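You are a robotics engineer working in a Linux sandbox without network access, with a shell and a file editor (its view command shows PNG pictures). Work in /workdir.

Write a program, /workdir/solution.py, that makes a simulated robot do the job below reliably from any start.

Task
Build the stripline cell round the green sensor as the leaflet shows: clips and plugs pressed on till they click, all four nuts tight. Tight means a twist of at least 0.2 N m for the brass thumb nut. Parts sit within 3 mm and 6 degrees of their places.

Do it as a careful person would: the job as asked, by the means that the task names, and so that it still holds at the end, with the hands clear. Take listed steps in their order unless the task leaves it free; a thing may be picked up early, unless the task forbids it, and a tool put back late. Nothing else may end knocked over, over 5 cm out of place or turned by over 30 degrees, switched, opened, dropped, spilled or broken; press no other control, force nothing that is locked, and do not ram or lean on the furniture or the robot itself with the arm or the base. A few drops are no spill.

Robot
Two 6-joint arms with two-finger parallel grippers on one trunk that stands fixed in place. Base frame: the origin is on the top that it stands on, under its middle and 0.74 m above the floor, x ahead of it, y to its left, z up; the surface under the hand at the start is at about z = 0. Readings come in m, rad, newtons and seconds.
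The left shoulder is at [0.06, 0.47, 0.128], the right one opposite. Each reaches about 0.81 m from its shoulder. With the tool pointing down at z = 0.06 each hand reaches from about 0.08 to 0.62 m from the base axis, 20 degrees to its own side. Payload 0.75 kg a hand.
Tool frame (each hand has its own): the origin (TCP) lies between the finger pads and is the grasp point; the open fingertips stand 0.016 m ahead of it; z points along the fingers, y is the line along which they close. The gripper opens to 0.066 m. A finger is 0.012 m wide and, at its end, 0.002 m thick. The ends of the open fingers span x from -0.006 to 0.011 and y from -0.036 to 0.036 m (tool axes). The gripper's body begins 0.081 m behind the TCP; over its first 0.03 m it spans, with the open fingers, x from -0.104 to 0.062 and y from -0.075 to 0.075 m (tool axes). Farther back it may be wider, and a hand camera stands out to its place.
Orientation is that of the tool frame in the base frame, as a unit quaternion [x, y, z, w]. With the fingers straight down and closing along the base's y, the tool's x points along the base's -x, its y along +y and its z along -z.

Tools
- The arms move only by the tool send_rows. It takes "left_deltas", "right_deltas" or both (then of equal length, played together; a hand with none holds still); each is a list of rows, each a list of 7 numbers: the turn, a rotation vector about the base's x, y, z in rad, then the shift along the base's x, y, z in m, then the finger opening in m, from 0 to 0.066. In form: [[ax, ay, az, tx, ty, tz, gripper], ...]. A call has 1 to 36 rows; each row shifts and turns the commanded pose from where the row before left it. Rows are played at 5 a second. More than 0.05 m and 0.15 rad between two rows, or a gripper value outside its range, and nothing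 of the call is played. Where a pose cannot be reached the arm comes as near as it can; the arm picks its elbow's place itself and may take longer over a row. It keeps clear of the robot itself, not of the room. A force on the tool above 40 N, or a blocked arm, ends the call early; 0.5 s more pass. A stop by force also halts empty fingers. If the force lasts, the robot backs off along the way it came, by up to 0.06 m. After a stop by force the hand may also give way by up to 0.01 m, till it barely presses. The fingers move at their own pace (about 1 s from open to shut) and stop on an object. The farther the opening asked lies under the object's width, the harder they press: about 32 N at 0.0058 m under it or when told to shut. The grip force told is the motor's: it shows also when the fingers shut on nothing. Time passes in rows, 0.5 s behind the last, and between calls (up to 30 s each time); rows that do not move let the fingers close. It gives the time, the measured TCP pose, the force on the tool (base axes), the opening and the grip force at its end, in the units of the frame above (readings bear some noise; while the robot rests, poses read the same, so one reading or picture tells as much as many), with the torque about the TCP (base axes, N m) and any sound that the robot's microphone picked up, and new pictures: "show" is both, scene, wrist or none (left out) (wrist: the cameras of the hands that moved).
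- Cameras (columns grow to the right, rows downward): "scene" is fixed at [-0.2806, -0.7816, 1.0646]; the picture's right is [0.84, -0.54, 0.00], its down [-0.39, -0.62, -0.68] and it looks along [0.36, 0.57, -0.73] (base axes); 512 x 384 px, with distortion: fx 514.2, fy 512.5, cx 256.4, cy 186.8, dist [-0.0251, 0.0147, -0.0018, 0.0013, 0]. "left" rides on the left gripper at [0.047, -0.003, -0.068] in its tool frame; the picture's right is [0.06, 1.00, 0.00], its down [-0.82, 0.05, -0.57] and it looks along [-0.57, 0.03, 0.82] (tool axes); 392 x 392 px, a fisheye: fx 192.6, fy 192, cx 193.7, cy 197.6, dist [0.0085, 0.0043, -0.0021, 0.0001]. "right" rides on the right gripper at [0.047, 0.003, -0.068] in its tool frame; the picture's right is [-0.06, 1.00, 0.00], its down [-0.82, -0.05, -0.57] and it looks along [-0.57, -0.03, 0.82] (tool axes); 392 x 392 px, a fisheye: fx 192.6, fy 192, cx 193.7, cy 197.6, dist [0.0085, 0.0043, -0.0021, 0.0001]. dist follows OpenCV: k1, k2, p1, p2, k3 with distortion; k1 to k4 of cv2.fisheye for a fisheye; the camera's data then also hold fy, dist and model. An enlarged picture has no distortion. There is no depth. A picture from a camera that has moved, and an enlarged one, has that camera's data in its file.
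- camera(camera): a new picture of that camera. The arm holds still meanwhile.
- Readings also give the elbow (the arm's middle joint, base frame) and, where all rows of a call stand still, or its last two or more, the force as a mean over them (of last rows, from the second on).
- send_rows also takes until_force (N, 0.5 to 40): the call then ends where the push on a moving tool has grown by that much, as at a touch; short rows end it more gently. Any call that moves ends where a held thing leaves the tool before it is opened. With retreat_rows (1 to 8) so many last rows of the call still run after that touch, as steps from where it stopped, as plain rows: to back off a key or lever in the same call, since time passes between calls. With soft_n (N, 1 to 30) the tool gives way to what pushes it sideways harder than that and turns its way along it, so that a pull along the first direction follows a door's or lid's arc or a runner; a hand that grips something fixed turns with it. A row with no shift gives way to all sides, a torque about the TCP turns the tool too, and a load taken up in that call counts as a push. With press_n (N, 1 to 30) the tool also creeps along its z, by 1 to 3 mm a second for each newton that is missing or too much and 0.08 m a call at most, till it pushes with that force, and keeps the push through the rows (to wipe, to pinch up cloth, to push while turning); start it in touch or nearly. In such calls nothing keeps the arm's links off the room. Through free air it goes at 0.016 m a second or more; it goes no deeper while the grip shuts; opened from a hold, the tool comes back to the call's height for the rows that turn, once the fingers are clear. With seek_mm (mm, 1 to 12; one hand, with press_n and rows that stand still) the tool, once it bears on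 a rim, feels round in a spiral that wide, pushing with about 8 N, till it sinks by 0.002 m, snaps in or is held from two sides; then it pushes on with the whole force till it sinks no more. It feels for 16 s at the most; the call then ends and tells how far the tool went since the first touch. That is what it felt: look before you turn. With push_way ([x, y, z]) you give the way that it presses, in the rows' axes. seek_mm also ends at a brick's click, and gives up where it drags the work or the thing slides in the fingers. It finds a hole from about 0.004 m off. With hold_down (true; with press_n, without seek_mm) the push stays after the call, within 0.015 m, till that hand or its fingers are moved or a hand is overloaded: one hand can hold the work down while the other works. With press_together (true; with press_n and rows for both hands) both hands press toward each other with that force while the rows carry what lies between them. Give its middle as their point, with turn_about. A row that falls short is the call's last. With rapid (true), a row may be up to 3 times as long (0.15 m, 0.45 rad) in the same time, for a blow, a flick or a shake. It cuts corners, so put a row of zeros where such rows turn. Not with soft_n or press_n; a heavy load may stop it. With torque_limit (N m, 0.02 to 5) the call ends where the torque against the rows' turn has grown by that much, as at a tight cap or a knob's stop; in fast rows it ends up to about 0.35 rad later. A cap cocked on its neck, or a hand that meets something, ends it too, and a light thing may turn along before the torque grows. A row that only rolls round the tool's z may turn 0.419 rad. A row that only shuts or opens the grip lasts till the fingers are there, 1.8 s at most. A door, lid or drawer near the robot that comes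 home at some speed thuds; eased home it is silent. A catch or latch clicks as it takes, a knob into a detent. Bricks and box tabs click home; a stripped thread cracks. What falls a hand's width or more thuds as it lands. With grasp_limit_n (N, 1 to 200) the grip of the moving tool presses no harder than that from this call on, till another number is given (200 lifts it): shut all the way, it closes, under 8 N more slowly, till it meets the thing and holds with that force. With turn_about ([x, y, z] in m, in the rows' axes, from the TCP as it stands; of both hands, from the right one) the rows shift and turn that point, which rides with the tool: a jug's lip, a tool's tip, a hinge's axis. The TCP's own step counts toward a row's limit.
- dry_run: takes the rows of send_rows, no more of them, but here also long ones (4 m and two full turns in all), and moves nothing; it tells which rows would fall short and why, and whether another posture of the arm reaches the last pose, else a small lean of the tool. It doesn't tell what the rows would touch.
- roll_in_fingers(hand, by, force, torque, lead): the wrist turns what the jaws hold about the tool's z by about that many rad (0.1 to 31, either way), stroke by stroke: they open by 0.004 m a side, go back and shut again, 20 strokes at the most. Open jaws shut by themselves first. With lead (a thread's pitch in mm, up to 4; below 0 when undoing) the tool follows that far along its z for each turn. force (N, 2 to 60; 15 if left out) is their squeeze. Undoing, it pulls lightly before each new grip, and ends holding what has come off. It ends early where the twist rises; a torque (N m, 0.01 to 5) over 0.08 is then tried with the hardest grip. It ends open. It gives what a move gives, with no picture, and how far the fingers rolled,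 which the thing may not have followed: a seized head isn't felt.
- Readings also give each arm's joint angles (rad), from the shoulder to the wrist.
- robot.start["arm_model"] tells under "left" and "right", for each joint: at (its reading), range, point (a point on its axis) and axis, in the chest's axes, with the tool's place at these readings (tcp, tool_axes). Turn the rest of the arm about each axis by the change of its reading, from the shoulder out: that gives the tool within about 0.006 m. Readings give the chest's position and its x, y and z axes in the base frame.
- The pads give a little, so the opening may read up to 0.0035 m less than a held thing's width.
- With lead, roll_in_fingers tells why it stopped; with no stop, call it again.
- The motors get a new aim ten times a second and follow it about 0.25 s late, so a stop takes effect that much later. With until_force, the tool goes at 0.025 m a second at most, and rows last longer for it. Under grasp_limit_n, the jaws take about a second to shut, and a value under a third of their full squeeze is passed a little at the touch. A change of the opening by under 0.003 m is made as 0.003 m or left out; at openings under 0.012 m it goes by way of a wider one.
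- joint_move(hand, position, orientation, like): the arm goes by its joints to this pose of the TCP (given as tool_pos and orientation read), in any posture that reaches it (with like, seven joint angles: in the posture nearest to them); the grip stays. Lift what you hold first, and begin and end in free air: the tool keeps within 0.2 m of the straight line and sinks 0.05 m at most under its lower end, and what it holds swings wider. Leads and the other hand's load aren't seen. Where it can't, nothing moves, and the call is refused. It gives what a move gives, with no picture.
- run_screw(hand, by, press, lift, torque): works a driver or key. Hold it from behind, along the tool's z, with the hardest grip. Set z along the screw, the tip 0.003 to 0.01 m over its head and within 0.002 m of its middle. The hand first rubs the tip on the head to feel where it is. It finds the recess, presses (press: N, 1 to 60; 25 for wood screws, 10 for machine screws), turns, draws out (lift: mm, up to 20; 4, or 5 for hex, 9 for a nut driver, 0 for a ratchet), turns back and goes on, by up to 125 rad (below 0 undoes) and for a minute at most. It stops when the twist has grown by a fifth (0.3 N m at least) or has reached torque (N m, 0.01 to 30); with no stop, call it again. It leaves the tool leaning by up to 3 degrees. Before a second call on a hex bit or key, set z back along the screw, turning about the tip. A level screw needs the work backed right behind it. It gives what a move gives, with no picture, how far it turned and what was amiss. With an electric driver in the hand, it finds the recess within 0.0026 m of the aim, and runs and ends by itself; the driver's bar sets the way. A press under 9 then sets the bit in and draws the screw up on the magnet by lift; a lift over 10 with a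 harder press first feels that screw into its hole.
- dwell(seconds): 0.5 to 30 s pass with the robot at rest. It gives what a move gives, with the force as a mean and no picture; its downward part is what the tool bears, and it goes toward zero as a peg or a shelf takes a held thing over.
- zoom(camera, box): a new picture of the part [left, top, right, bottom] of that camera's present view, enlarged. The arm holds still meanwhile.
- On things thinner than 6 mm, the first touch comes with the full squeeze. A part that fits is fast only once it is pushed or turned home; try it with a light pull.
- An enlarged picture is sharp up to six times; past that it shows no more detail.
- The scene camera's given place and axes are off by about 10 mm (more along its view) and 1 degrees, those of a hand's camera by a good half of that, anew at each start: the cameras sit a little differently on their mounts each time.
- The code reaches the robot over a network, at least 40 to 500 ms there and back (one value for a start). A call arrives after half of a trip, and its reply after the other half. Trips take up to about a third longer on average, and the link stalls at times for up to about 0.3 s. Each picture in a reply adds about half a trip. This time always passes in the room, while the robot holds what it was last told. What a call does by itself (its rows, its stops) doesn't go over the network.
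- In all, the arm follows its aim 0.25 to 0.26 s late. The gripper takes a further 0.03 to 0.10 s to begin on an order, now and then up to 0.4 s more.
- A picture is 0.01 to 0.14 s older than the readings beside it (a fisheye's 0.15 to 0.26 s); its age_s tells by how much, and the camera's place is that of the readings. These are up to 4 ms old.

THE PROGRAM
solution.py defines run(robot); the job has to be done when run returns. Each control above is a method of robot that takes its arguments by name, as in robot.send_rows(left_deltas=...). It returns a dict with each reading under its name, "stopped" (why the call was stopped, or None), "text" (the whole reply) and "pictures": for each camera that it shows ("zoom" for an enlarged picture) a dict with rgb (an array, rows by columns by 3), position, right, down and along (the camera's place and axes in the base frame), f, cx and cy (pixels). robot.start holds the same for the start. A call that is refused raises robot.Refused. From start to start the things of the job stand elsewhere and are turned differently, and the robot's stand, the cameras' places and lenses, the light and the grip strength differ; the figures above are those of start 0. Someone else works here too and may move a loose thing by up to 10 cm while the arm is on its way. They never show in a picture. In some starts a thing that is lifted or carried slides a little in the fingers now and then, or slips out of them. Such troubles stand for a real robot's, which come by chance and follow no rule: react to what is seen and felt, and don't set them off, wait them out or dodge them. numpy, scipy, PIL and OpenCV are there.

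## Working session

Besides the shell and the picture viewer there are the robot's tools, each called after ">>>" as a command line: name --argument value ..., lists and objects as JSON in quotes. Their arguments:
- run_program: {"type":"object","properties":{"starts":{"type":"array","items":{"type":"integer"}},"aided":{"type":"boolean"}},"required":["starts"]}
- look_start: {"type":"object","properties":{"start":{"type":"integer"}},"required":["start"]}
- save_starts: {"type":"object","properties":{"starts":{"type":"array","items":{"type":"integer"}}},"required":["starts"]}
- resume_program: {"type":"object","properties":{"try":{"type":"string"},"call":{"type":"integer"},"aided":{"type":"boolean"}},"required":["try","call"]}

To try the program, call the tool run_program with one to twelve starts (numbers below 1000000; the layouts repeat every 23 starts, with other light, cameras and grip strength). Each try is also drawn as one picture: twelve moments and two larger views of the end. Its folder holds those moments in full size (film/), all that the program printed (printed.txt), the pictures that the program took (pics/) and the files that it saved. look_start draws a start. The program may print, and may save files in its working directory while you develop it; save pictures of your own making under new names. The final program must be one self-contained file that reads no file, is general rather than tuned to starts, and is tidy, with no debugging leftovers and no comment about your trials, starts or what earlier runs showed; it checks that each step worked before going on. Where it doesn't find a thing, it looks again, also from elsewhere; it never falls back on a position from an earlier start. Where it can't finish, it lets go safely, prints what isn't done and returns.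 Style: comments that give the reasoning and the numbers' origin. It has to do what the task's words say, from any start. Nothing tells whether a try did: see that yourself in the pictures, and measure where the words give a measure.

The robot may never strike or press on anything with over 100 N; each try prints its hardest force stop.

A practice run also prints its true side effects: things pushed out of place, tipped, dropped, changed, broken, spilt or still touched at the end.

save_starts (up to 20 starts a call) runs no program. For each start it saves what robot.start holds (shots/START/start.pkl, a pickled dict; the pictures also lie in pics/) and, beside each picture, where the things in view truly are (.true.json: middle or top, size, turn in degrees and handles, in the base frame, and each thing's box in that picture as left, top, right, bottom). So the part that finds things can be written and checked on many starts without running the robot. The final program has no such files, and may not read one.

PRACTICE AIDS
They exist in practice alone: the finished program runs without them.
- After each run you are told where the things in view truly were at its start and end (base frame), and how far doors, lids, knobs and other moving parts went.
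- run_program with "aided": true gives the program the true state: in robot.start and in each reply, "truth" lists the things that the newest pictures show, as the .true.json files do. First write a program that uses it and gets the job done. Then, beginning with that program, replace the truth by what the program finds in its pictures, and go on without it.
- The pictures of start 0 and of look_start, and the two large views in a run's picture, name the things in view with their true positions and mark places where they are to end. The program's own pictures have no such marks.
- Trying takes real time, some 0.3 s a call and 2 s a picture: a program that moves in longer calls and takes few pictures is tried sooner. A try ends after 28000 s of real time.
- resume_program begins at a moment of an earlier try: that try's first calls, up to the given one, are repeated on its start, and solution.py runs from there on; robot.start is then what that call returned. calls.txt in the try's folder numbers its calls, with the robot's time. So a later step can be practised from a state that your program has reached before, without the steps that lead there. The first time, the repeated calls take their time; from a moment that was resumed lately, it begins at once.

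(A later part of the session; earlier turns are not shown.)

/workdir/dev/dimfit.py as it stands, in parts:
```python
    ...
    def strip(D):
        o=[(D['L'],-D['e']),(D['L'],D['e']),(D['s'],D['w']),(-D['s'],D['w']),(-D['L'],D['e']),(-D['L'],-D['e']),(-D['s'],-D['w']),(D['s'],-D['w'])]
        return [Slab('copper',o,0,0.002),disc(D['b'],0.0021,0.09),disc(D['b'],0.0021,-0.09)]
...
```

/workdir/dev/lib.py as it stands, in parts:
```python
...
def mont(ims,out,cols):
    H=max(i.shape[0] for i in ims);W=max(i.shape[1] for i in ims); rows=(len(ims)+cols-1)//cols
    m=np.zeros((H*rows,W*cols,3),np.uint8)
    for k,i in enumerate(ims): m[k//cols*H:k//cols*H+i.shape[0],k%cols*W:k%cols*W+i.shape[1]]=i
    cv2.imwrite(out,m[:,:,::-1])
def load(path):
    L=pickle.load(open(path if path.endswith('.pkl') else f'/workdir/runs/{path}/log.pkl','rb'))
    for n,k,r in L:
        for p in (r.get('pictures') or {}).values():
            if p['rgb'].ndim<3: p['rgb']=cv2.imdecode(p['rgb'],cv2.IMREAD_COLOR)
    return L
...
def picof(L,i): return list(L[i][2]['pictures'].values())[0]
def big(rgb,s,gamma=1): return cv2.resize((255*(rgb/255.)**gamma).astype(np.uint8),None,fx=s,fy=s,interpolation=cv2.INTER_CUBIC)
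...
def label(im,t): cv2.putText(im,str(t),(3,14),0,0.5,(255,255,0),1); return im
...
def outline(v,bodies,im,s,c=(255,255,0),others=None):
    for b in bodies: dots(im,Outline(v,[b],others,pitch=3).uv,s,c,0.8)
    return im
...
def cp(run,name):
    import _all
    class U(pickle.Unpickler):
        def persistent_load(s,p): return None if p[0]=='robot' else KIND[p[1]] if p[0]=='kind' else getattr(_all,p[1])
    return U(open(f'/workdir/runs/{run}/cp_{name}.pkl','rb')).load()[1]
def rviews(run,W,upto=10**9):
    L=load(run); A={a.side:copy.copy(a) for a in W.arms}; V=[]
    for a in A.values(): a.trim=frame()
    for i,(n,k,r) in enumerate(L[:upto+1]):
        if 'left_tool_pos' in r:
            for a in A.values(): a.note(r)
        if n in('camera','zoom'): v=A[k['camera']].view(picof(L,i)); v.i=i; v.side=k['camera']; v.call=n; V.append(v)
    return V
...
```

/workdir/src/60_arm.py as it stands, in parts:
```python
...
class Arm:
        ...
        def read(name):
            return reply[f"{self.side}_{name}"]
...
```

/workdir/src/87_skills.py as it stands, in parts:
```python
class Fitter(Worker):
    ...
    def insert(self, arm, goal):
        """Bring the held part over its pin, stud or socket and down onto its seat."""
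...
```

```bash
cd /workdir && cat src/70_find.py src/75_bench.py
```

```text
# ---------------------------------------------------------------------------------------------
# Finding the parts

class Part(Body):
    def __init__(self, kind, pose):
        super().__init__(kind.solids, pose)
        self.kind, self.trust = kind, 0.0

    @property
    def bottom(self):
        return self.corners[:, 2].min()

    @property
    def rest(self):
        """The nearest of the ways in which it can lie."""
        return min(self.kind.rests, key=lambda R: abs(R[2, 2] - self.pose[2, 2]))

    def levelled(self):
        """The same, turned about its middle to lie just as it would on a level top."""
        R = swing(self.pose[:3, :3] @ self.rest[2], Z) @ self.pose[:3, :3]
        if self.kind.round and self.rest is LYING:
            R = about(Z, np.arctan2(self.pose[1, 2], self.pose[0, 2])) @ LYING
        elif self.kind.round:
            R = self.rest
        return self.moved(frame(R, self.middle - R @ self.own_middle))

    def set_on(self, point):
        """The same, with its middle over this point and its bottom at that height."""
        return self.moved(shifted(self.pose, np.r_[point[:2] - self.middle[:2], point[2] - self.bottom]))


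def postures(kind, rests, step=15):
    """The part in each of these ways of lying, turned in steps (degrees) where that changes its look."""
    for rest in rests:
        period = step if kind.round and rest is not LYING else 360 if INVERTED is kind.rests[-1] else 180
        for yaw in range(0, period, step):
            yield Part(kind, frame(about(Z, yaw * DEG) @ rest))


def guesses(view, kind, rests, where, unknown, supports, floor):
    """Places in the mask `where` at which the picture has this kind's outline and colours: (score, part), best first."""
    window = max(3, int(0.5 * kind.width * view.f[0] / view.eye[2]))
    coloured = cv2.blur(view.odds[..., kind.colour] * ~unknown, (window, window)) > 0.4
    coloured = cv2.morphologyEx(np.uint8(coloured), cv2.MORPH_CLOSE, np.ones((window | 1,) * 2)) > 0      # over labels and holes
    seeds = view.grid[where & coloured]
    size = 12 * int(view.f[0] / 96)                      # within a tile of 7 degrees, a part looks much the same
    tiles, found = seeds // size, []
    for tile in np.unique(tiles, axis=0):
        pixels = seeds[(tiles == tile).all(1)]
        centre = pixels.mean(0)
        ray = view.sight(centre)
        (depth,), (ground,), _ = cast(supports, view.eye, ray[None])
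        level = view.eye[2] + depth * ray[2] if np.isfinite(depth) else floor
        for part in postures(kind, rests):
            height = level + part.middle[2] - part.bottom
            part = part.set_on(np.r_[view.on_level(centre, height)[:2], level])
            margin = max(1.5, 0.18 * np.ptp(part.own_corners[:, 0]) * view.scale(part.middle))
            tried = pixels[(pixels % max(1, int(min(margin, window) / 2)) == 0).all(1)]
            if len(tried):
                scores = slide(view, part, tried - centre, margin, unknown, ground)
                spot = view.on_level(tried[scores.argmax()], height)
                found.append((scores.max(), part.set_on(np.r_[spot[:2], level])))
    return sorted(found, key=lambda guess: -guess[0])


def witnesses(views, part, others):
    """Up to four views that show the part from near and from unlike sides."""
    chosen = []
    for view in sorted(views, key=lambda view: -view.scale(part.middle)):
        fresh = all(angle_between(view.eye - part.middle, other.eye - part.middle) > 10 * DEG for other in chosen)
        if fresh and len(chosen) < 4 and view.near(part.middle) and view.clear_of(others, part.corners).mean() > 0.45:
            chosen.append(view)
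    return chosen


def colours_agree(views, part, others):
    colour, shown = np.transpose([colour_match(view, part, others) for view in views])
    return colour @ shown / (shown.sum() + 0.05)


def settle(views, part, others, reach):
    """The resting part where it fits the views best; its `trust` tells how well edges and colours agree."""
    tilt = 1.5 * DEG if part.kind.round else 5 * DEG     # the large parts may lie half on something
    prior = certainty([max(reach, 3 * MM)] * 2, 4 * MM if len(views) > 1 else 2 * MM, tilt, tilt, 15 * DEG)
    level = part.levelled()
    part, _, trust = fit_body(views, part, others, prior, reach, shifted(level.pose, Z * max(-level.bottom, 0)))
    part.trust = trust * colours_agree(views, part, others)
    return part


def best_fit(views, leads, others):
    """Of the guesses at one spot, the way of lying that fits the views best."""
    fits = []
    for score, part in leads:
        fresh = all(part.pose[:3, 2] @ other.pose[:3, 2] < 0.8 for other in fits)
        if fresh and score > 0.75 * leads[0][0] and len(fits) < 5:
            reach = 0.15 * np.ptp(part.own_corners[:, 0])
            fits.append(settle(views, part, others, reach))
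            if norm(fits[-1].middle - part.middle) > reach:        # it has come far, and may not be there yet
                fits.append(settle(views, fits.pop(), others, reach))
    return max(fits, key=lambda part: part.trust + 0.02 * (part.rest is UPRIGHT), default=None)


def find_leaflet(views, plate):
    """The middle of the leaflet's lower edge, somewhere behind the plate; None unless its blank border shows."""
    along, across = np.linspace(0.03, 0.27, 9), np.linspace(-0.17, 0.17, 11)
    inner = np.array([(0.004, y, 0) for y in across] + [(x, s * 0.206, 0) for x in along for s in SIGNS])
    outer = np.array([(-0.008, y, 0) for y in across] + [(x, s * 0.218, 0) for x in along for s in SIGNS])
    masks = [view.covered([plate]) for view in views]

    def scores(places):
        poses = np.array([flat(x, y, 0, yaw) @ LEAFLET_LEAN for x, y, yaw in places])
        total = 0
        for view, mask in zip(views, masks):
            a, b = view.project(apply(poses, inner)), view.project(apply(poses, outer))
            bright = view.at(view.hue, a)[..., 2] - view.table_hue[2] > 0.15
            total += (boundary(view, a, b, GREY) * bright * ~view.at(mask, a) * ~view.at(mask, b)).sum(1)
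        return total
    place = np.r_[plate.at[:2] + [0.3, 0], yaw_of(plate.pose)]
    for xs, ys, yaws in ((0.12, 0, 10), (0, 0.12, 0), (0.012, 0.012, 4)):
        steps = [np.arange(-reach, reach + 1e-9, step) for reach, step in ((xs, 0.004), (ys, 0.004), (yaws * DEG, 2 * DEG))]
        places = place + np.array(list(itertools.product(*steps)))
        fits = scores(places)
        place = places[fits.argmax()]
    return flat(place[0], place[1], 0, place[2]) if fits.max() > len(inner) else None


# ---------------------------------------------------------------------------------------------
# What stands where

class Relief:
    """The height of everything over the bench, on a grid. Whatever clears it can also come straight down there."""
    CELL, CORNER, SHAPE = 2 * MM, np.array([-0.25, -0.65]), (560, 650)

    def __init__(self, heights, bodies):
        self.heights, self.widened = heights.astype(np.float32), {}
        eye = 1000 * Z                                   # so far up that its rays are as good as parallel
        for body in bodies:
            (i0, j0), (i1, j1) = (self.cells(bound(body.corners, 0)) for bound in (np.min, np.max))
            rays = unit(self.points(np.mgrid[i0:i1 + 1, j0:j1 + 1].transpose(1, 2, 0)) - eye)
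            patch = self.heights[i0:i1 + 1, j0:j1 + 1]
            np.maximum(patch, eye[2] + cast([body], eye, rays)[0] * rays[..., 2], out=patch)

    @classmethod
    def of(cls, bodies):
        return cls(np.zeros(cls.SHAPE), bodies)

    @classmethod
    def cells(cls, points):
        return np.clip(np.rint((points[..., :2] - cls.CORNER) / cls.CELL), 0, np.subtract(cls.SHAPE, 1)).astype(int)

    @classmethod
    def points(cls, cells):
        return np.concatenate([cls.CORNER + cls.CELL * cells, np.zeros_like(cells[..., :1])], -1)

    def top(self, points, margin=0.0):
        """The greatest height within `margin` of each point."""
        n = int(round(margin / self.CELL))
        if n not in self.widened:
            self.widened[n] = cv2.dilate(self.heights, cv2.getStructuringElement(cv2.MORPH_ELLIPSE, (2 * n + 1,) * 2))
        i, j = np.moveaxis(self.cells(points), -1, 0)
        return self.widened[n][i, j]

    def clears(self, points, aside, above):
        return (points[..., 2] > self.top(points, aside) + above).all(-1)


class Bench:
    """The plate, the parts that are known, and the trays and rests that they lie on and between."""
    # Trays and rests are of wood and 12 mm high at most; nothing else that is no part is as high as 28 mm.
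    WOOD_HEIGHT, OTHER_HEIGHT = 12 * MM, 28 * MM

    def __init__(self, plate):
        self.plate, self.easel, self.pegs = plate, [], []
        self.loose, self.built, self.phantoms = [], [], []      # phantoms: finds that a close look did not bear out
        self.floor = np.full(np.array(Relief.SHAPE) // 2, np.inf)
        self.cached = None
        self.tried = []

    def set_easel(self, foot):
        self.easel, self.cached = [Body(EASEL, foot), Body(WALL, foot)], None

    def bodies(self, but=()):
        every = [self.plate] + STAND + self.easel + self.pegs + self.built + self.loose
        return [body for body in every if body not in but]

    def supports(self):
        """The tops that a part could have fallen on."""
        return [self.plate] + [part for part in self.built + self.loose if part.kind.large]

    def missing(self, kind):
        return len(kind.seats) - sum(part.kind is kind for part in self.loose + self.built)

    def lying(self, kind):
        return [part for part in self.loose if part.kind is kind]

    def open_seats(self, kind):
        return [seat for seat in kind.seats
                if not any(part.kind is kind and norm(part.at - (self.plate.pose @ seat)[:3, 3]) < 0.02 for part in self.built)]

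    def replace(self, old, new):
        self.loose = [part for part in self.loose if part is not old] + ([new] if new else [])

    def map_floor(self, views):
        """Where any view shows the bench top, nothing stands on it; where it shows wood, nothing high does."""
        points = Relief.points(2 * np.indices(self.floor.shape).transpose(1, 2, 0) + 0.5)
        # A part that has only now been found may have been mapped as some unknown thing before.
        self.floor[(Relief.of(self.loose).top(points, 6 * MM) > 0) & (self.floor > 0)] = np.inf
        for view in views:
            near = view.near(points)
            uv = view.project(points[near])
            odds = view.at(view.odds, uv)
            height = np.where(odds[:, TABLE] > 0.5, 0, np.where(odds[:, WOOD] > 0.3, self.WOOD_HEIGHT, self.OTHER_HEIGHT))
            hidden = view.at(ndimage.binary_dilation(self.mask(view)), uv) | ~view.shows(uv)
            self.floor[near] = np.minimum(self.floor[near], np.where(hidden, np.inf, height))
        self.cached = None

    def relief(self, but=()):
        if self.cached is None:
            # Thin lines are only shadows and blur. What was never seen is taken to be like the nearest that was.
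            unseen = np.isinf(self.floor)
            floor = np.where(unseen, 0, self.floor)
            floor = np.maximum(ndimage.grey_opening(floor, 4), ndimage.grey_opening(np.minimum(floor, self.WOOD_HEIGHT), 2))
            nearest = floor[tuple(ndimage.distance_transform_edt(unseen, return_distances=False, return_indices=True))]
            floor = np.where(unseen, np.minimum(nearest, self.WOOD_HEIGHT), floor)
            self.cached = Relief(np.kron(floor, np.ones((2, 2))), [self.plate] + STAND + self.easel).heights
        relief = Relief(self.cached, [body for body in self.pegs + self.built + self.loose if body not in but])
        for part in but:                                 # what seems a little higher than its bottom is what it lies on
            (i0, j0), (i1, j1) = Relief.cells(part.middle + np.outer([-1, 1], [part.radius + 0.03] * 3))
            patch = relief.heights[i0:i1, j0:j1]
            patch[(patch > part.bottom) & (patch < part.bottom + 7 * MM)] = part.bottom
        return relief

    def free_places(self, kind, relief):
        """Spot by spot, from its seats outward, the ways in which a part could be set down on the bare bench."""
        stable = [rest for rest in kind.rests if rest is LYING or rest is UPRIGHT and kind not in PLUGS]
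        stops = [stop.set_on(np.zeros(3)) for stop in postures(kind, stable, 30)]
        footprints = apply(np.array([stop.pose for stop in stops]), kind.points)
        spots = np.mgrid[0.1:0.55:0.02, -0.42:0.43:0.02, 0:1].reshape(3, -1).T
        seats = np.mean([(self.plate.pose @ seat)[:3, 3] for seat in self.open_seats(kind)], 0)
        used = []
        for spot in spots[np.argsort(norm(spots - seats, axis=1))]:
            if all(norm(spot - other) > 0.07 for other in used):
                bare = relief.top(footprints + spot, 0.008 if kind.large else 0.024).max(1) < 2 * MM
                if bare.mean() > (0 if kind.large else 0.9):
                    used.append(spot)
                    yield [stop.set_on(spot) for stop, fits in zip(stops, bare) if fits]

    def mask(self, view, but=()):
        known = self.bodies(but)
        if view.masked[0] != known:
            view.masked = known, view.covered(known, 1)
        return view.masked[1]

    def leads(self, views, kind, rests, supports, slack):
        """Guesses at a part of this kind, from the views that are at most `slack` times as far from it as the nearest."""
        def distance(view, spots):
            uv = view.project(spots)
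            return np.where(view.shows(uv, 20) & ~view.at(self.mask(view, supports), uv), norm(spots - view.eye, axis=-1), 1)
        found = []
        for view in views:
            spots = view.on_level(view.grid[::8, ::8] + 3.5, 0.02)
            nearest = np.min([distance(other, spots) for other in views], 0)
            near = view.near(spots) & (norm(spots - view.eye, axis=-1) < slack * nearest)
            near &= np.abs(spots[..., 1]) < 0.52         # the bench ends at 0.57
            unknown = self.mask(view, supports)
            where = np.kron(near, np.ones((8, 8), bool)) & ~unknown
            found += guesses(view, kind, rests, where, unknown, supports, self.WOOD_HEIGHT / (1 if kind.large else 3))
        return sorted((lead for lead in found if lead[0] > 0.3), key=lambda lead: -lead[0])

    def search(self, views, kind, rests, supports=(), slack=1.15):
        """Find what is missing of this kind: guessed from one view, and borne out by the others."""
        leads, doubtful = self.leads(views, kind, rests, supports, slack) if self.missing(kind) else [], []
        for _ in range(40):
            if not leads or not self.missing(kind):
                break
            guess, others = leads[0][1], self.bodies()
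            here = [lead for lead in leads if norm(lead[1].middle[:2] - guess.middle[:2]) < 0.6 * guess.radius]
            leads = [lead for lead in leads if lead not in here]
            shown = witnesses(views, guess, others)
            if shown and self.possible(guess, shown[0]) and colours_agree(shown, guess, others) > 0.35:
                part = best_fit(shown, here, others)
                self.tried.append((part, here[0][0], len(shown)))
                if self.possible(part, shown[0]):
                    (self.loose if part.trust > 0.55 and len(shown) > 1 else doubtful).append(part)
        for part in sorted(doubtful, key=lambda part: -part.trust):
            if part.trust > 0.3 and self.missing(kind) and not self.taken(part):
                self.loose.append(part)

    def possible(self, part, view):
        """Whether the part could be there: on the bench and not beyond its edge, where no known part stands."""
        ring = view.project(apply(flat(*part.middle[:2]), SPINS[:, :3, 0] * (part.radius + 0.02)))
        ground = view.at(view.odds, ring[view.shows(ring) & ~view.at(self.mask(view), ring)])[:, [TABLE, WOOD]]
        return ground.sum() >= 0.5 * len(ground) - 1 and not self.taken(part)

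    def taken(self, part):
        """Whether a known part already stands there, or one of its kind was looked for there in vain."""
        known = self.loose + self.built + [other for other in self.phantoms if other.kind is part.kind]
        return any(norm(part.middle - other.middle) < 0.4 * (part.kind.width + other.kind.width) for other in known)
```

```bash
cd /workdir && cat src/80_plan.py src/85_job.py dev/head.py dev/spies.py dev/m2.py
```

```text
# ---------------------------------------------------------------------------------------------
# Choosing grips and ways

PAD = np.array([3, 0, 11]) * MM                          # where the pads, which toe in, bear on a part
SPINS = frame(about(Z, np.arange(24) * 15 * DEG))
HALF_TURNS = SPINS[::12]
STEEPEST = 56 * DEG                                      # farther from upright, the hand's cameras meet the bench


def lean_of(T):
    return np.arccos(np.clip(-T[..., 2, 2], -1, 1))


def grip_on(kind, tilt):
    """The tool's pose in the part's frame: closing across it, and tilted about that line from above its top."""
    across = about(Z, 0 if kind.round else np.pi / 2)
    pad = PAD * [kind is not NUT, 1, 1]                  # a nut is turned about the tool's own axis
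    return frame(across @ about(Y, np.pi + tilt), Z * kind.hold) @ frame(p=-pad)


def spins_of(part):
    """The turns about its own axis that leave the part as it is, and the line across it level."""
    return SPINS if part.kind.round and part.rest is not LYING else HALF_TURNS


def opening_for(kind):
    return kind.width + 10 * MM


def pose_costs(arm, poses, relief, opening, rise):
    """How awkward each tool pose is, coming down from `rise` above it (inf: it can't be done)."""
    q = arm.bent.solve(np.stack([poses, shifted(poses, Z * rise)]))
    room = arm.room(q).min(0)
    costs = np.full(len(poses), np.inf)
    chosen = np.flatnonzero((room > 0) & (lean_of(poses) < STEEPEST))
    chosen = chosen[relief.clears(arm.link_points(q[0, chosen]), 0.05, 0.04)]
    slim, bulky = (apply(poses[chosen], points) for points in hand_points(opening))
    # The robot won't bring a hand nearer than about 0.11 m to its own shoulder's axis.
    extra = np.zeros(len(poses))
    extra[chosen] = (np.maximum(0.125 - norm(bulky[..., :2] - arm.chain.shoulder[:2], axis=-1).min(-1), 0) / 0.011) ** 2
    for failed in arm.shunned:
        extra += 3 * (norm(gap(poses, failed) / np.repeat([0.02, 25 * DEG], 3), axis=-1) < 1)
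    for aside, penalty in ((2, 2.0), (4, 0.8), (8, 0.25), (14, 0)):
        clear = relief.clears(slim, aside * MM, 1 * MM) & relief.clears(bulky, (aside + 6) * MM, (4 + aside) * MM)
        chosen, slim, bulky = chosen[clear], slim[clear], bulky[clear]
        costs[chosen] = penalty
    return costs + extra + 1.5 * lean_of(poses) ** 2 + 1.5 * np.maximum(0.25 - room, 0) + 0.1 * np.abs(q[0] - arm.q).max(1)


class Plan:
    """An arm takes the part, spun about its own axis by `spin`, with the tool at `grip`, and brings it to `goal`.

    That is a seat if the plan is `direct`, and else a place on the bench.
    """

    def __init__(self, cost, arm, part, spin, grip, goal):
        self.cost, self.arm, self.part, self.spin, self.grip, self.goal = cost, arm, part, spin, grip, goal
        self.direct = True

    @property
    def start(self):
        return (self.part.levelled() if self.part.kind.round else self.part).pose @ self.spin

    @property
    def pick(self):
        return self.start @ self.grip


def cheapest(plans):
    return min(filter(None, plans), key=lambda plan: plan.cost, default=None)


def ways_to_take(arms, part, relief):
    """For each arm and tilt of the grip, the best way to take the part, as plans without a goal."""
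    kind, ways = part.kind, []
    pose = (part.levelled() if kind.round else part).pose
    spins = spins_of(part)
    for tilt in (np.arange(-140, 141, 10) if kind.round else np.arange(-30, 31, 10)) * DEG:
        poses = pose @ spins @ grip_on(kind, tilt)
        if lean_of(poses).min() > STEEPEST:
            continue
        if kind is not STRIP:                            # only the strip, on its rest, can be reached round
            lowest = apply(poses, FINGER[0][:3])[..., 2].min(1)
            poses = shifted(poses, np.outer(np.maximum(part.bottom + 2.2 * MM - lowest, 0), Z))
        for arm in arms:
            costs = pose_costs(arm, poses, relief, opening_for(kind), 0.05)
            best = costs.argmin()
            if np.isfinite(costs[best]):
                ways.append(Plan(costs[best], arm, part, spins[best], inverse(pose @ spins[best]) @ poses[best], None))
    return sorted(ways, key=lambda way: way.cost)


def best_plan(ways, goals, relief, rise):
    """The best of these ways that also brings the part to one of the goals, or None."""
    best = None
    for way in ways:
        if best and way.cost > best.cost:
            break
        costs = way.cost + pose_costs(way.arm, goals @ way.grip, relief, opening_for(way.part.kind), rise)
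        if costs.min() < (best.cost if best else np.inf):
            best = Plan(costs.min(), way.arm, way.part, way.spin, way.grip, goals[costs.argmin()])
    return best


def route(arm, goal, relief, load):
    """Joint angles that lead to the tool pose `goal`: straight up, across and straight down. None if there are none."""
    points = np.vstack([*hand_points(max(arm.grip, arm.width)), load])
    points = points[np.unique(points // 0.008, axis=0, return_index=True)[1]]

    tightest = min(-0.1, arm.room(arm.q) - 0.02)

    def clear(q, margin):
        there = apply(arm.bent.pose(q), points)
        high = there[..., 2].min(-1) > 2.5 * margin      # over the parts that may not be where they were seen
        return high & (arm.room(q) > tightest) & relief.clears(there, margin, margin) \
            & relief.clears(arm.link_points(q), 0.04 + margin, 0.03 + margin)

    def ladder(T):
        q = arm.solve(shifted(T, np.outer(np.arange(12) * 0.02, Z)))
        return q[:1 + np.cumprod(arm.room(q[1:]) > 0).sum()]

    def detours(a, b):
        yield []
        middle = (a + b) / 2
        for radius, height in ((0.35, 0.2), (0.45, 0.2), (0.3, 0.26), (0.22, 0.18)):
            spot = arm.chain.shoulder * [1, 1, 0] + about(Z, middle[0] * arm.chain.senses[0]) @ [radius, 0, height]
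            yield [np.r_[arm.solve(frame(pointing(0), spot))[:5], middle[5]]]

    up, down = ladder(arm.pose), ladder(goal)
    for margin in (0.024, 0.014, 0.008):
        free_up, free_down = (np.flatnonzero(clear(steps, margin)) for steps in (up, down))
        paths = []
        for higher in range(0, 9, 2) if len(free_up) and len(free_down) else ():
            i, j = (free[min(higher, len(free) - 1)] for free in (free_up, free_down))
            paths += [(i, j, arm.joint_path([up[i], *via, down[j]])) for via in detours(up[i], down[j])]
        for i, j, across in sorted(paths, key=lambda path: path[0] + path[1] + len(path[2])):
            if clear(np.linspace(np.vstack([up[i], across[:-1]]), across, 3)[1:].reshape(-1, 6), margin).all():
                # The arm cuts corners, so it waits a row at each.
                return np.vstack([up[1:i + 1], up[i:i + 1][:i], across, down[:j + 1][::-1][:j and None]])
    return None


# ---------------------------------------------------------------------------------------------
# The job

class Worker:
    """Both arms at the bench: getting about and looking."""

    def __init__(self, robot):
        self.robot = robot
        self.arms = [Arm(robot, side) for side in ("left", "right")]
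        self.plate = Body(PLATE, flat(0.25, 0, PLATE_TOP))      # straight ahead, until it has been seen
        self.calibration = Calibration(self.arms, self.plate)
        self.bench = Bench(self.plate)
        self.parked = set()

    def travel(self, arm, goal, but=(), rest=1):
        """Bring the tool to `goal` through free air, with the other arm out of the way."""
        for other in self.arms:
            if other is not arm:
                self.park(other)
        self.parked.discard(arm)
        self.go(arm, goal, but, rest)

    def go(self, arm, goal, but=(), rest=1):
        load = apply(arm.held.pose, arm.held.kind.points) if arm.held else np.zeros((0, 3))
        arm.trim = frame()
        path = route(arm, goal, self.bench.relief(but), load)
        if path is None:
            raise Trouble(f"no free way for the {arm.side} arm")
        arm.follow(path, rest)
        if norm(gap(goal, arm.pose) / np.repeat([0.03, 0.25], 3)) > 1:
            arm.shunned.append(goal)
            raise Trouble(f"the {arm.side} arm can't get where it was sent")

    def park(self, arm):
        if arm not in self.parked:
            self.go(arm, frame(pointing(0), [0.38, arm.sign * 0.44, 0.24]), rest=0)
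            self.parked.add(arm)

    def look_from(self, arm, tool):
        """A view from this tool pose, or None if the arm can't get there."""
        if arm.room(arm.solve(tool)) < 0:
            return None
        try:
            self.travel(arm, tool)
        except Trouble:
            return None
        return arm.look()

    def calibrate(self, arm):
        """Learn the arm's errors, and the plate's place, from views of the plate in five unlike postures."""
        def sight(spot, distance, yaw, lean):
            axes = pointing(arm.sign * yaw * DEG, np.array([arm.sign * lean[0], lean[1], 0]) * DEG)
            view = self.look_from(arm, arm.gaze(apply(self.plate.pose, spot * [1, arm.sign, 1]), distance, axes))
            found = view and sight_plate(view, self.plate)
            if found:
                views.append((view, inverse(self.plate.pose) @ found[0] @ inverse(view.mount)))
                self.calibration.add(arm, view.q, *found)
                self.calibration.solve(free_plate=True)
                self.bench.set_easel(self.plate.pose @ flat(0.29, 0, -PLATE_TOP))
            return found
        views = []
        if not any(sight(np.array([x, y, 0]), 0.28, 0, (0, 0)) for y in (0.03, 0.1, -0.04) for x in (0, -0.08, 0.08)):
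            raise Trouble("the base plate is nowhere to be seen")
        for y, yaw, lean in ((0.02, -50, (-20, 0)), (0.03, 60, (-10, 15)), (0.05, 0, (-10, -25)), (0.05, -110, (0, 0))):
            sight(np.array([0, y, 0]), 0.22, yaw, lean)
        return views

    def get_bearings(self):
        """Find the plate and the easel; gives the views that this took."""
        views = []
        for view, tool in [pair for arm in self.arms[::-1] for pair in self.calibrate(arm)]:
            view.tool = self.plate.pose @ tool
            views.append(view)
        foot = find_leaflet(views, self.plate)
        if foot is None:
            raise Trouble("the easel is not to be seen, so it could not be kept clear of")
        self.bench.set_easel(foot)
        return views

    def survey(self, yaw=0):
        """Views of the whole bench, from near the easel to behind the arms' feet."""
        front, views = self.bench.easel[0].at[0], []
        for arm in sorted(self.arms, key=lambda arm: arm in self.parked):
            for x, y, z, lean in ((0.2, 0.1, 0.21, 25), (0.15, 0.2, 0.2, 20), (0.3, 0.3, 0.22, 0),
                                  (front - 0.15, 0.12, 0.21, -5), (front - 0.11, 0.3, 0.2, 0)):
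                views.append(self.look_from(arm, frame(pointing(arm.sign * yaw, Y * lean * DEG), [x, arm.sign * y, z])))
        return [view for view in views if view]

    def look_round(self, spot):
        """Three views of the bench round this spot."""
        arm, views = self.arms[bool(spot[1] < 0)], []
        inward = unit((arm.chain.shoulder - spot) * [1, 1, 0])
        for side, lean in ((0, 0), (70, 20), (-70, 20), (0, 25), (180, 20), (30, 35), (-30, 35)):
            if len(views) < 3:
                axes = pointing(0, np.cross(Z, about(Z, side * DEG) @ inward) * lean * DEG)
                views += filter(None, [self.look_from(arm, arm.gaze(spot * [1, 1, 0], 0.25, axes))])
        return views

    def take_stock(self):
        """Find the parts, and map what else lies on the bench."""
        views = self.get_bearings() + self.survey()
        # Large parts first, as their edges look like small ones. Grey ones are taken to stand until none is left.
        for kind in (ROOF, STRIP, HOLDER, SENSOR, BLUE_PLUG, RED_PLUG, NUT, PILLAR, INSULATOR, CLIP):
            self.bench.search(views, kind, kind.rests[:1] if kind.colour == GREY else kind.rests)
        self.bench.map_floor(views)

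    def hunt(self, kind, spot):
        """Look for a part of this kind: round the spot where it may have got to, then all over from two sides."""
        bench = self.bench
        for look in (lambda: self.look_round(spot), self.survey, lambda: self.survey(70 * DEG)):
            views = look()
            for supports in ((), bench.supports()):
                bench.search(views, kind, kind.rests, supports, 2)
                if bench.lying(kind):
                    return bench.map_floor(views)
        bench.phantoms.clear()                           # perhaps it was the close look that erred
        raise Trouble(f"no {kind.name} is to be seen")

# ---- dev harness
import pickle, time, sys, traceback, os, json, glob
np.set_printoptions(precision=2,suppress=True,linewidth=170)
LOG=[]; BASE=[0]; T0=time.time()
KIND={k.name:k for k in STEPS+[HOLDER]}
NAMES={'green sensor':SENSOR,'white insulator':INSULATOR,'copper strip':STRIP,'contact clip':CLIP,'pillar':PILLAR,'cell roof':ROOF,'brass thumb nut':NUT,'blue attenuator':BLUE_PLUG,'red load':RED_PLUG}
def _pack(r):
    r=dict(r)
    if r.get('pictures'):
        r['pictures']={c:{**p,'rgb':cv2.imencode('.png',p['rgb'],[cv2.IMWRITE_PNG_COMPRESSION,1])[1]} for c,p in r['pictures'].items()}
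    return r
class Rec:
    def __init__(s,robot):
        s.r=robot; s.start=robot.start; s.Refused=robot.Refused; LOG.append(('start',{},_pack(robot.start))); s.last=robot.start
    def __getattr__(s,n):
        def f(**k):
            t=time.time()
            try: r=getattr(s.r,n)(**k)
            except s.Refused as e:
                LOG.append((n,k,{'refused':str(e)})); raise
            r['wall']=time.time()-t; LOG.append((n,k,_pack(r)))
            if 't' in r: s.last=r
            return r
        return f
def save_log(): pickle.dump(LOG,open('log.pkl','wb'))
def ncall(): return BASE[0]+len(LOG)-1
def say(*a):
    print(f'[{ncall()}]',*[np.round(x,2) if isinstance(x,(float,np.floating,np.ndarray)) else x for x in a])
def mmdeg(g): return np.r_[g[:3]/MM,g[3:]/DEG]
class _P(pickle.Pickler):
    def persistent_id(s,o):
        if isinstance(o,Rec): return ('robot',)
        if isinstance(o,Kind): return ('kind',o.name)
        if isinstance(o,type) and o.__name__ in globals() and globals()[o.__name__] is o and o.__module__==Rec.__module__: return ('class',o.__name__)
    def reducer_override(s,o):
        if type(o).__module__==Rec.__module__ and not isinstance(o,type) and hasattr(o,'__dict__') and not callable(o): return (object.__new__,(type(o),),o.__dict__)
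        return NotImplemented
def checkpoint(W,name):
    c=W.bench.cached; W.bench.cached=None; tr=W.__dict__.pop('troubles',None)
    with open(f'cp_{name}.pkl','wb') as f: _P(f).dump((ncall(),W))
    W.bench.cached=c; W.troubles=tr; say('CP',name,round(W.robot.last.get('t')),round(time.time()-T0))
def restore(R,path):
    class U(pickle.Unpickler):
        def persistent_load(s,p): return R if p[0]=='robot' else KIND[p[1]] if p[0]=='kind' else globals()[p[1]]
    BASE[0],W=U(open(path,'rb')).load(); W.troubles=(Trouble,R.Refused); return W
def truth_parts(s):
    T={}
    for f in glob.glob(f'/workdir/shots/{s}/pics/*.true.json'):
        for t in json.load(open(f))['things']: T[(t['name'],tuple(t['centre']))]=t
    return list(T.values())
def spy(cls,name,after):
    old=getattr(cls,name)
    def new(s,*a,**k):
        r=old(s,*a,**k); after(r,s,*a,**k); return r
    setattr(cls,name,new)
def tell(r):
    t=r['text'].split('\n'); return ' | '.join(x for x in t if not x.startswith(('left','right','chest','t:')))[:400]
spy(Arm,'send',lambda r,a,*x,**k:tell(r) and 'torque grew' not in tell(r) and say('   ',tell(r)))
def post(r): return 'L' if r.rest is LYING else 'I' if r.rest is INVERTED else 'U'
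spy(Fitter,'examine',lambda r,W,a,p:say('  seen',p.kind.name,a.side[0],*((mmdeg(gap(r.pose,p.pose))[:5].round(1),r.trust,post(r),r.bottom/MM) if r else ['NONE'])))
_ch=Fitter.check_hold
def ch(W,a,v):
    h=a.held.pose; _ch(W,a,v); say('  held',mmdeg(gap(a.held.pose,h)).round(1)[[0,1,2,4]],[round(float(f.trust),2) for f in W.fits],'w',a.width/MM)
Fitter.check_hold=ch
spy(Fitter,'take_aim',lambda r,W,a,*x:say('  trim',mmdeg(gap(a.pose,a.bent.pose(a.q))).round(1),r))
GOAL=[None]
_ins=Fitter.insert
def ins(W,a,goal):
    GOAL[0]=goal
    try: return _ins(W,a,goal)
    finally: GOAL[0]=None
Fitter.insert=ins
def where(a): return mmdeg(gap(a.pose@a.held.pose,GOAL[0])).round(1)[:3] if GOAL[0] is not None else ''
spy(Arm,'line',lambda r,a,T,step=0,touching=False:touching and GOAL[0] is not None and say('    at',where(a),a.force))
_bear=Arm.bear
def bear(a,f,*x):
    p=a.pose; _bear(a,f,*x)
    if f and f!=6: say('    bear',f,mmdeg(gap(a.pose,p)).round(1)[:3],where(a),a.force)
Arm.bear=bear
TW=[]
spy(Arm,'roll',lambda r,a,ang,**k:ang==0.05 and TW.append(round(float(-a.twist),2)))
_screw=Fitter.screw
def screw(W,n):
    TW.clear(); t=None
    try: t=_screw(W,n); return t
    finally: say('screw',n.at[:2],t,TW)
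Fitter.screw=screw
_take=Fitter.take
def take(W,p):
    say('take',p.part.kind.name,p.arm.side[0],'direct' if p.direct else f'to {p.goal[:2,3].round(2)}',p.cost,round(lean_of(p.pick)/DEG),round(lean_of(p.goal@p.grip)/DEG),p.part.middle.round(3).tolist()); _take(W,p)
Fitter.take=take
spy(Worker,'take_stock',lambda r,W:say('missing',[(k.name,W.bench.missing(k)) for k in STEPS if W.bench.missing(k)],'weak',[(p.kind.name,round(float(p.trust),2)) for p in W.bench.loose if p.trust<0.5]))
spy(Worker,'hunt',lambda r,W,k,s:say('hunt',k.name,[(p.middle.round(3).tolist(),post(p),round(float(p.trust),2)) for p in W.bench.lying(k)]))
_rec=Builder.recover
def rec(W): say('TROUBLE above'); _rec(W)
Builder.recover=rec
_fit=Builder.fit
def fit(W,k):
    W.bench.tried=[]; checkpoint(W,f'{k.name.split()[0]}{len(k.seats)-len(W.bench.open_seats(k))}'); return _fit(W,k)
Builder.fit=fit
_run=run
def run(robot):
    try: _run(Rec(robot))
    finally: save_log()
def run(robot):
    R=Rec(robot)
    try:
        W=restore(R,'/workdir/runs/026_start1/cp_11.pkl'); W.__class__=Builder; W.done=STEPS[:6]; W.bench.phantoms=[]
        for b in W.arms: b.aim=b.q+b.lag-b.sag(b.q); b.shunned=[]
        W.take_stock=lambda:None
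        del STEPS[:6]
        type(W).take_stock=lambda s:None; del W.take_stock
        W.build(); W.clear_off()
    finally: save_log()
```

```bash
cd /workdir && ls runs/036_start1 runs/036_start1/pics | head -60; sed -n '400,445p' runs/036_start1/calls.txt | cut -c1-170; cat dev/lib.py
```

```text
runs/036_start1:
calls.txt
cp_nut0.pkl
cp_nut1.pkl
film
film.png
log.pkl
pics
printed.txt
solution.py

runs/036_start1/pics:
385_zoom.json
385_zoom.png
387_right.json
387_right.png
388_zoom.json
388_zoom.png
393_right.json
393_right.png
394_zoom.json
394_zoom.png
395_zoom.json
395_zoom.png
401_right.json
401_right.png
402_zoom.json
402_zoom.png
406_right.json
406_right.png
407_zoom.json
407_zoom.png
446_right.json
446_right.png
447_zoom.json
447_zoom.png
454_right.json
454_right.png
455_zoom.json
455_zoom.png
456_zoom.json
456_zoom.png
466_right.json
466_right.png
467_zoom.json
467_zoom.png
470_right.json
470_right.png
471_zoom.json
471_zoom.png
481_right.json
481_right.png
482_zoom.json
482_zoom.png
490_right.json
490_right.png
491_zoom.json
491_zoom.png
500_right.json
500_right.png
400 565.2 s send_rows
401 566.2 s send_rows
402 567.6 s send_rows
403 571.4 s send_rows
404 571.4 s camera
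405 571.5 s zoom
406 574.3 s send_rows
407 575.3 s send_rows
408 576.3 s send_rows
409 577.3 s send_rows
410 578.8 s send_rows
411 582.3 s send_rows
412 582.4 s camera
413 582.5 s zoom
414 582.8 s zoom
415 584.6 s send_rows
416 585.5 s send_rows
417 586.5 s send_rows
418 587.9 s send_rows
419 589.1 s send_rows
420 590.3 s send_rows
421 591.3 s send_rows
422 592.2 s send_rows
423 593.6 s send_rows
424 593.7 s camera
425 593.8 s zoom
426 598.9 s send_rows
427 599.8 s joint_move
428 599.8 s camera
429 600.0 s zoom
430 601.3 s send_rows
431 602.9 s send_rows
432 604.1 s send_rows
433 605.2 s send_rows
434 606.3 s send_rows
435 607.7 s send_rows
436 608.9 s send_rows
437 609.6 s joint_move
438 609.7 s camera
439 609.8 s zoom
440 611.8 s send_rows
441 613.0 s send_rows
442 614.0 s send_rows
443 615.0 s send_rows
444 616.4 s send_rows
445 617.5 s send_rows
import glob,pickle,sys,os
_src=''.join(open(f).read() for f in sorted(glob.glob('/workdir/src/*.py')))
open('/workdir/dev/_all.py','w').write(_src)
from _all import *
np.set_printoptions(precision=4,suppress=True,linewidth=170)
def views(path):
    L=pickle.load(open(path,'rb')); out=[]; last=None
    for n,k,r in L:
        if 'left_tool_pos' in r: last=r
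        if n in('camera','zoom'):
            for c,p in r['pictures'].items(): out.append((k['camera'],n,p,last))
    return out
def draw(pic,tr,trust=None,s=3,im=None):
    if im is None: im=cv2.resize(pic.rgb,None,fx=s,fy=s,interpolation=cv2.INTER_CUBIC)
    for i,uv in enumerate(tr.uv):
        c=(255,255,0) if trust is None else ((0,255,0) if trust[i]>0.5 else (255,0,0))
        cv2.circle(im,tuple(np.round(((uv+0.5)*s-0.5)*16).astype(int)),16,c,-1,cv2.LINE_AA,4)
    return im
def mont(ims,out,cols):
    H=max(i.shape[0] for i in ims);W=max(i.shape[1] for i in ims); rows=(len(ims)+cols-1)//cols
    m=np.zeros((H*rows,W*cols,3),np.uint8)
    for k,i in enumerate(ims): m[k//cols*H:k//cols*H+i.shape[0],k%cols*W:k%cols*W+i.shape[1]]=i
    cv2.imwrite(out,m[:,:,::-1])
def load(path):
    L=pickle.load(open(path if path.endswith('.pkl') else f'/workdir/runs/{path}/log.pkl','rb'))
    for n,k,r in L:
        for p in (r.get('pictures') or {}).values():
            if p['rgb'].ndim<3: p['rgb']=cv2.imdecode(p['rgb'],cv2.IMREAD_COLOR)
    return L
class Fake:
    def __init__(s,start): s.start=start
class Shot(View):
    def __init__(s,data,camera,tool=None,width=None):
        Picture.__init__(s,data); s.camera=camera; s.tool=tool; s.width=width; s.hidden=np.zeros(s.rgb.shape[:2],bool)
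def state(run): return pickle.load(open(f'/workdir/runs/{run}/state.pkl','rb'))
def picof(L,i): return list(L[i][2]['pictures'].values())[0]
def big(rgb,s,gamma=1): return cv2.resize((255*(rgb/255.)**gamma).astype(np.uint8),None,fx=s,fy=s,interpolation=cv2.INTER_CUBIC)
def dots(im,uv,s,c=(255,255,0),r=1):
    for u in uv:
        if np.all(np.abs(u)<5000): cv2.circle(im,tuple(np.round(((u+0.5)*s-0.5)*16).astype(int)),int(16*r),c,-1,cv2.LINE_AA,4)
    return im
def seg(im,uv,s,c=(255,255,0)):
    cv2.polylines(im,[np.round(((np.clip(uv,-3000,3000)+0.5)*s-0.5)*16).astype(np.int32)],False,c,1,cv2.LINE_AA,4)
def label(im,t): cv2.putText(im,str(t),(3,14),0,0.5,(255,255,0),1); return im
class Shot(View):
    def __init__(s,data,tool,mount,width,table_hue):
        Picture.__init__(s,data); s.tool=tool; s.mount=mount; s.table_hue=table_hue; s.fingers=fingers(round(2*width/MM)/2)
def outline(v,bodies,im,s,c=(255,255,0),others=None):
    for b in bodies: dots(im,Outline(v,[b],others,pitch=3).uv,s,c,0.8)
    return im
NAMES={'green sensor':SENSOR,'white insulator':INSULATOR,'copper strip':STRIP,'contact clip':CLIP,'pillar':PILLAR,'cell roof':ROOF,'brass thumb nut':NUT,'blue attenuator':BLUE_PLUG,'red load':RED_PLUG}
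def truth(s):
    import json; T={}
    for f in glob.glob(f'/workdir/shots/{s}/pics/*.true.json'):
        for t in json.load(open(f))['things']: T[(t['name'],tuple(t['centre']))]=t
    return list(T.values())
KIND={k.name:k for k in STEPS+[HOLDER]}
def nearest_truth(T,name,mid): return min([norm(mid[:2]-t['centre'][:2]) for t in T if NAMES[t['name']].name==name]+[1])
def scatter(x,y,title='',size=(260,330),c=None,lines=False):
    x,y=np.asarray(x,float),np.asarray(y,float); W,H=size; im=np.full((H,W,3),255,np.uint8)
    def sc(v,n):
        lo,hi=v.min(),v.max(); sp=(hi-lo) or 1; st=10**np.floor(np.log10(sp/2)); st*=5 if sp/st>15 else 2 if sp/st>7 else 1
        return (lambda u:(25+(u-lo)/sp*(n-40))),np.arange(np.ceil(lo/st),np.floor(hi/st)+1)*st
    fx,tx=sc(x,W); fy,ty=sc(y,H)
    for t in tx: cv2.line(im,(int(fx(t)),0),(int(fx(t)),H),(220,220,220)); cv2.putText(im,f'{t:g}',(int(fx(t))-8,H-3),0,0.35,(0,0,0))
    for t in ty: cv2.line(im,(0,int(H-fy(t))),(W,int(H-fy(t))),(220,220,220)); cv2.putText(im,f'{t:g}',(0,int(H-fy(t))),0,0.35,(0,0,0))
    c=np.arange(len(x)) if c is None else np.asarray(c,float); cols=cv2.applyColorMap(np.uint8(255*(c-c.min())/(np.ptp(c) or 1))[:,None],cv2.COLORMAP_TURBO)[:,0,::-1]
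    for a,b,k in zip(x,y,cols): cv2.circle(im,(int(fx(a)),int(H-fy(b))),2,k.tolist(),-1)
    cv2.putText(im,title,(40,12),0,0.45,(0,0,0)); return im
def replay(run):
    """wide views of a survey run with the final arm models"""
    L=load(run); S=state(run); F=Fake(L[0][2]); arms={s:Arm(F,s) for s in('left','right')}; V=[]
    for s,a in arms.items(): a.bent=Bent(a.chain,S['errors'][s]); a.mount=S['mount'][s]
    for i,(n,k,r) in enumerate(L):
        if 'left_tool_pos' in r:
            for a in arms.values(): a.note(r)
        if n=='camera': v=arms[k['camera']].view(r['pictures'][k['camera']]); v.i=i; v.side=k['camera']; V.append(v)
    plate=Body(PLATE,S['plate']); plate.pose=flat(*plate.at[:2],PLATE_TOP,yaw_of(plate.pose))
    B=Bench(plate); B.set_easel(S['easel']); return V,B,list(arms.values()),L
def cp(run,name):
    import _all
    class U(pickle.Unpickler):
        def persistent_load(s,p): return None if p[0]=='robot' else KIND[p[1]] if p[0]=='kind' else getattr(_all,p[1])
    return U(open(f'/workdir/runs/{run}/cp_{name}.pkl','rb')).load()[1]
def rviews(run,W,upto=10**9):
    L=load(run); A={a.side:copy.copy(a) for a in W.arms}; V=[]
    for a in A.values(): a.trim=frame()
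    for i,(n,k,r) in enumerate(L[:upto+1]):
        if 'left_tool_pos' in r:
            for a in A.values(): a.note(r)
        if n in('camera','zoom'): v=A[k['camera']].view(picof(L,i)); v.i=i; v.side=k['camera']; v.call=n; V.append(v)
    return V
def relief_im(r,s=1):
    h=r.heights[::-1,::-1]; return cv2.resize(cv2.applyColorMap(np.uint8(np.clip(h/0.1,0,1)*255),cv2.COLORMAP_TURBO)[...,::-1],None,fx=s,fy=s,interpolation=0)
```

```bash
cd /workdir && cat > dev/shw.py <<'E'
# python dev/shw.py RUN CALL0 CALL1 [cols] [size]: montage of the pictures taken in those calls (program numbering)
import sys; sys.path.insert(0,'/workdir/dev')
from lib import *
run=sys.argv[1]; a,b=int(sys.argv[2]),int(sys.argv[3]); cols=int(sys.argv[4]) if len(sys.argv)>4 else 4; size=int(sys.argv[5]) if len(sys.argv)>5 else 392
L=load(run); n=len(open(f'/workdir/runs/{run}/calls.txt').read().strip().split('\n')); last=int(open(f'/workdir/runs/{run}/calls.txt').read().strip().split('\n')[-1].split()[0]); base=last-(len(L)-1)
ims=[label(cv2.resize(picof(L,i)['rgb'],(size,size),interpolation=cv2.INTER_AREA),f'{i+base} {L[i][0]}') for i in range(1,len(L)) if a<=i+base<=b and L[i][2].get('pictures')]
mont(ims,'/workdir/tmp/m.png',cols); print(len(ims))
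E
python dev/shw.py 036_start1 403 430 4 392
```

```text
9
```

View /workdir/tmp/m.png

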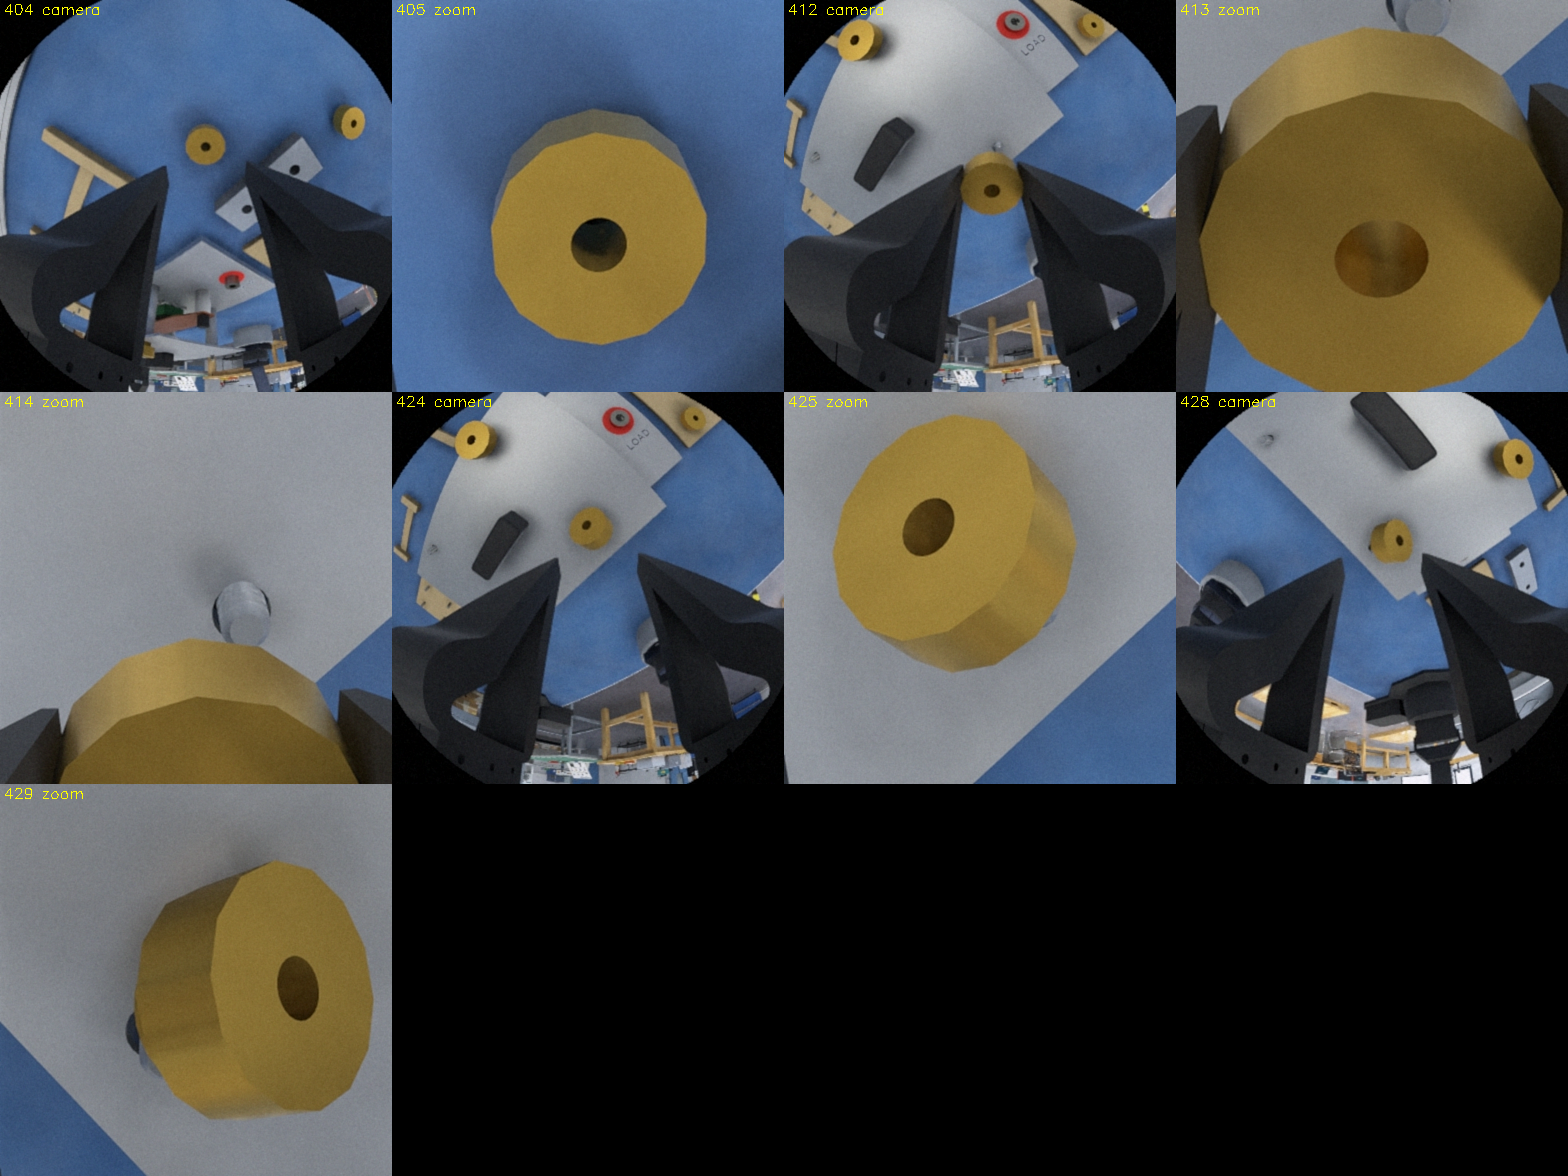

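```bash
cd /workdir && cat > dev/t33.py <<'E'
from lib import *
W=cp('036_start1','nut1'); V=rviews('036_start1',W)
ims=[]
for v in V:
    if v.i+346 in (354,356,366,412,414,424,428):
        s=2 if v.call=='camera' else 1
        im=big(v.rgb,s) if s>1 else cv2.resize(v.rgb,(784,784)); s=784/v.rgb.shape[0]
        for b in [W.plate]+W.bench.built: outline(v,[b],im,s,others=[o for o in [W.plate]+W.bench.built if o is not b])
        ims.append(label(im,v.i+346))
mont([ims[k] for k in (0,2,3,4)],'/workdir/tmp/m.png',2)
E
cd dev && python t33.py
```

```text
(no output)
```

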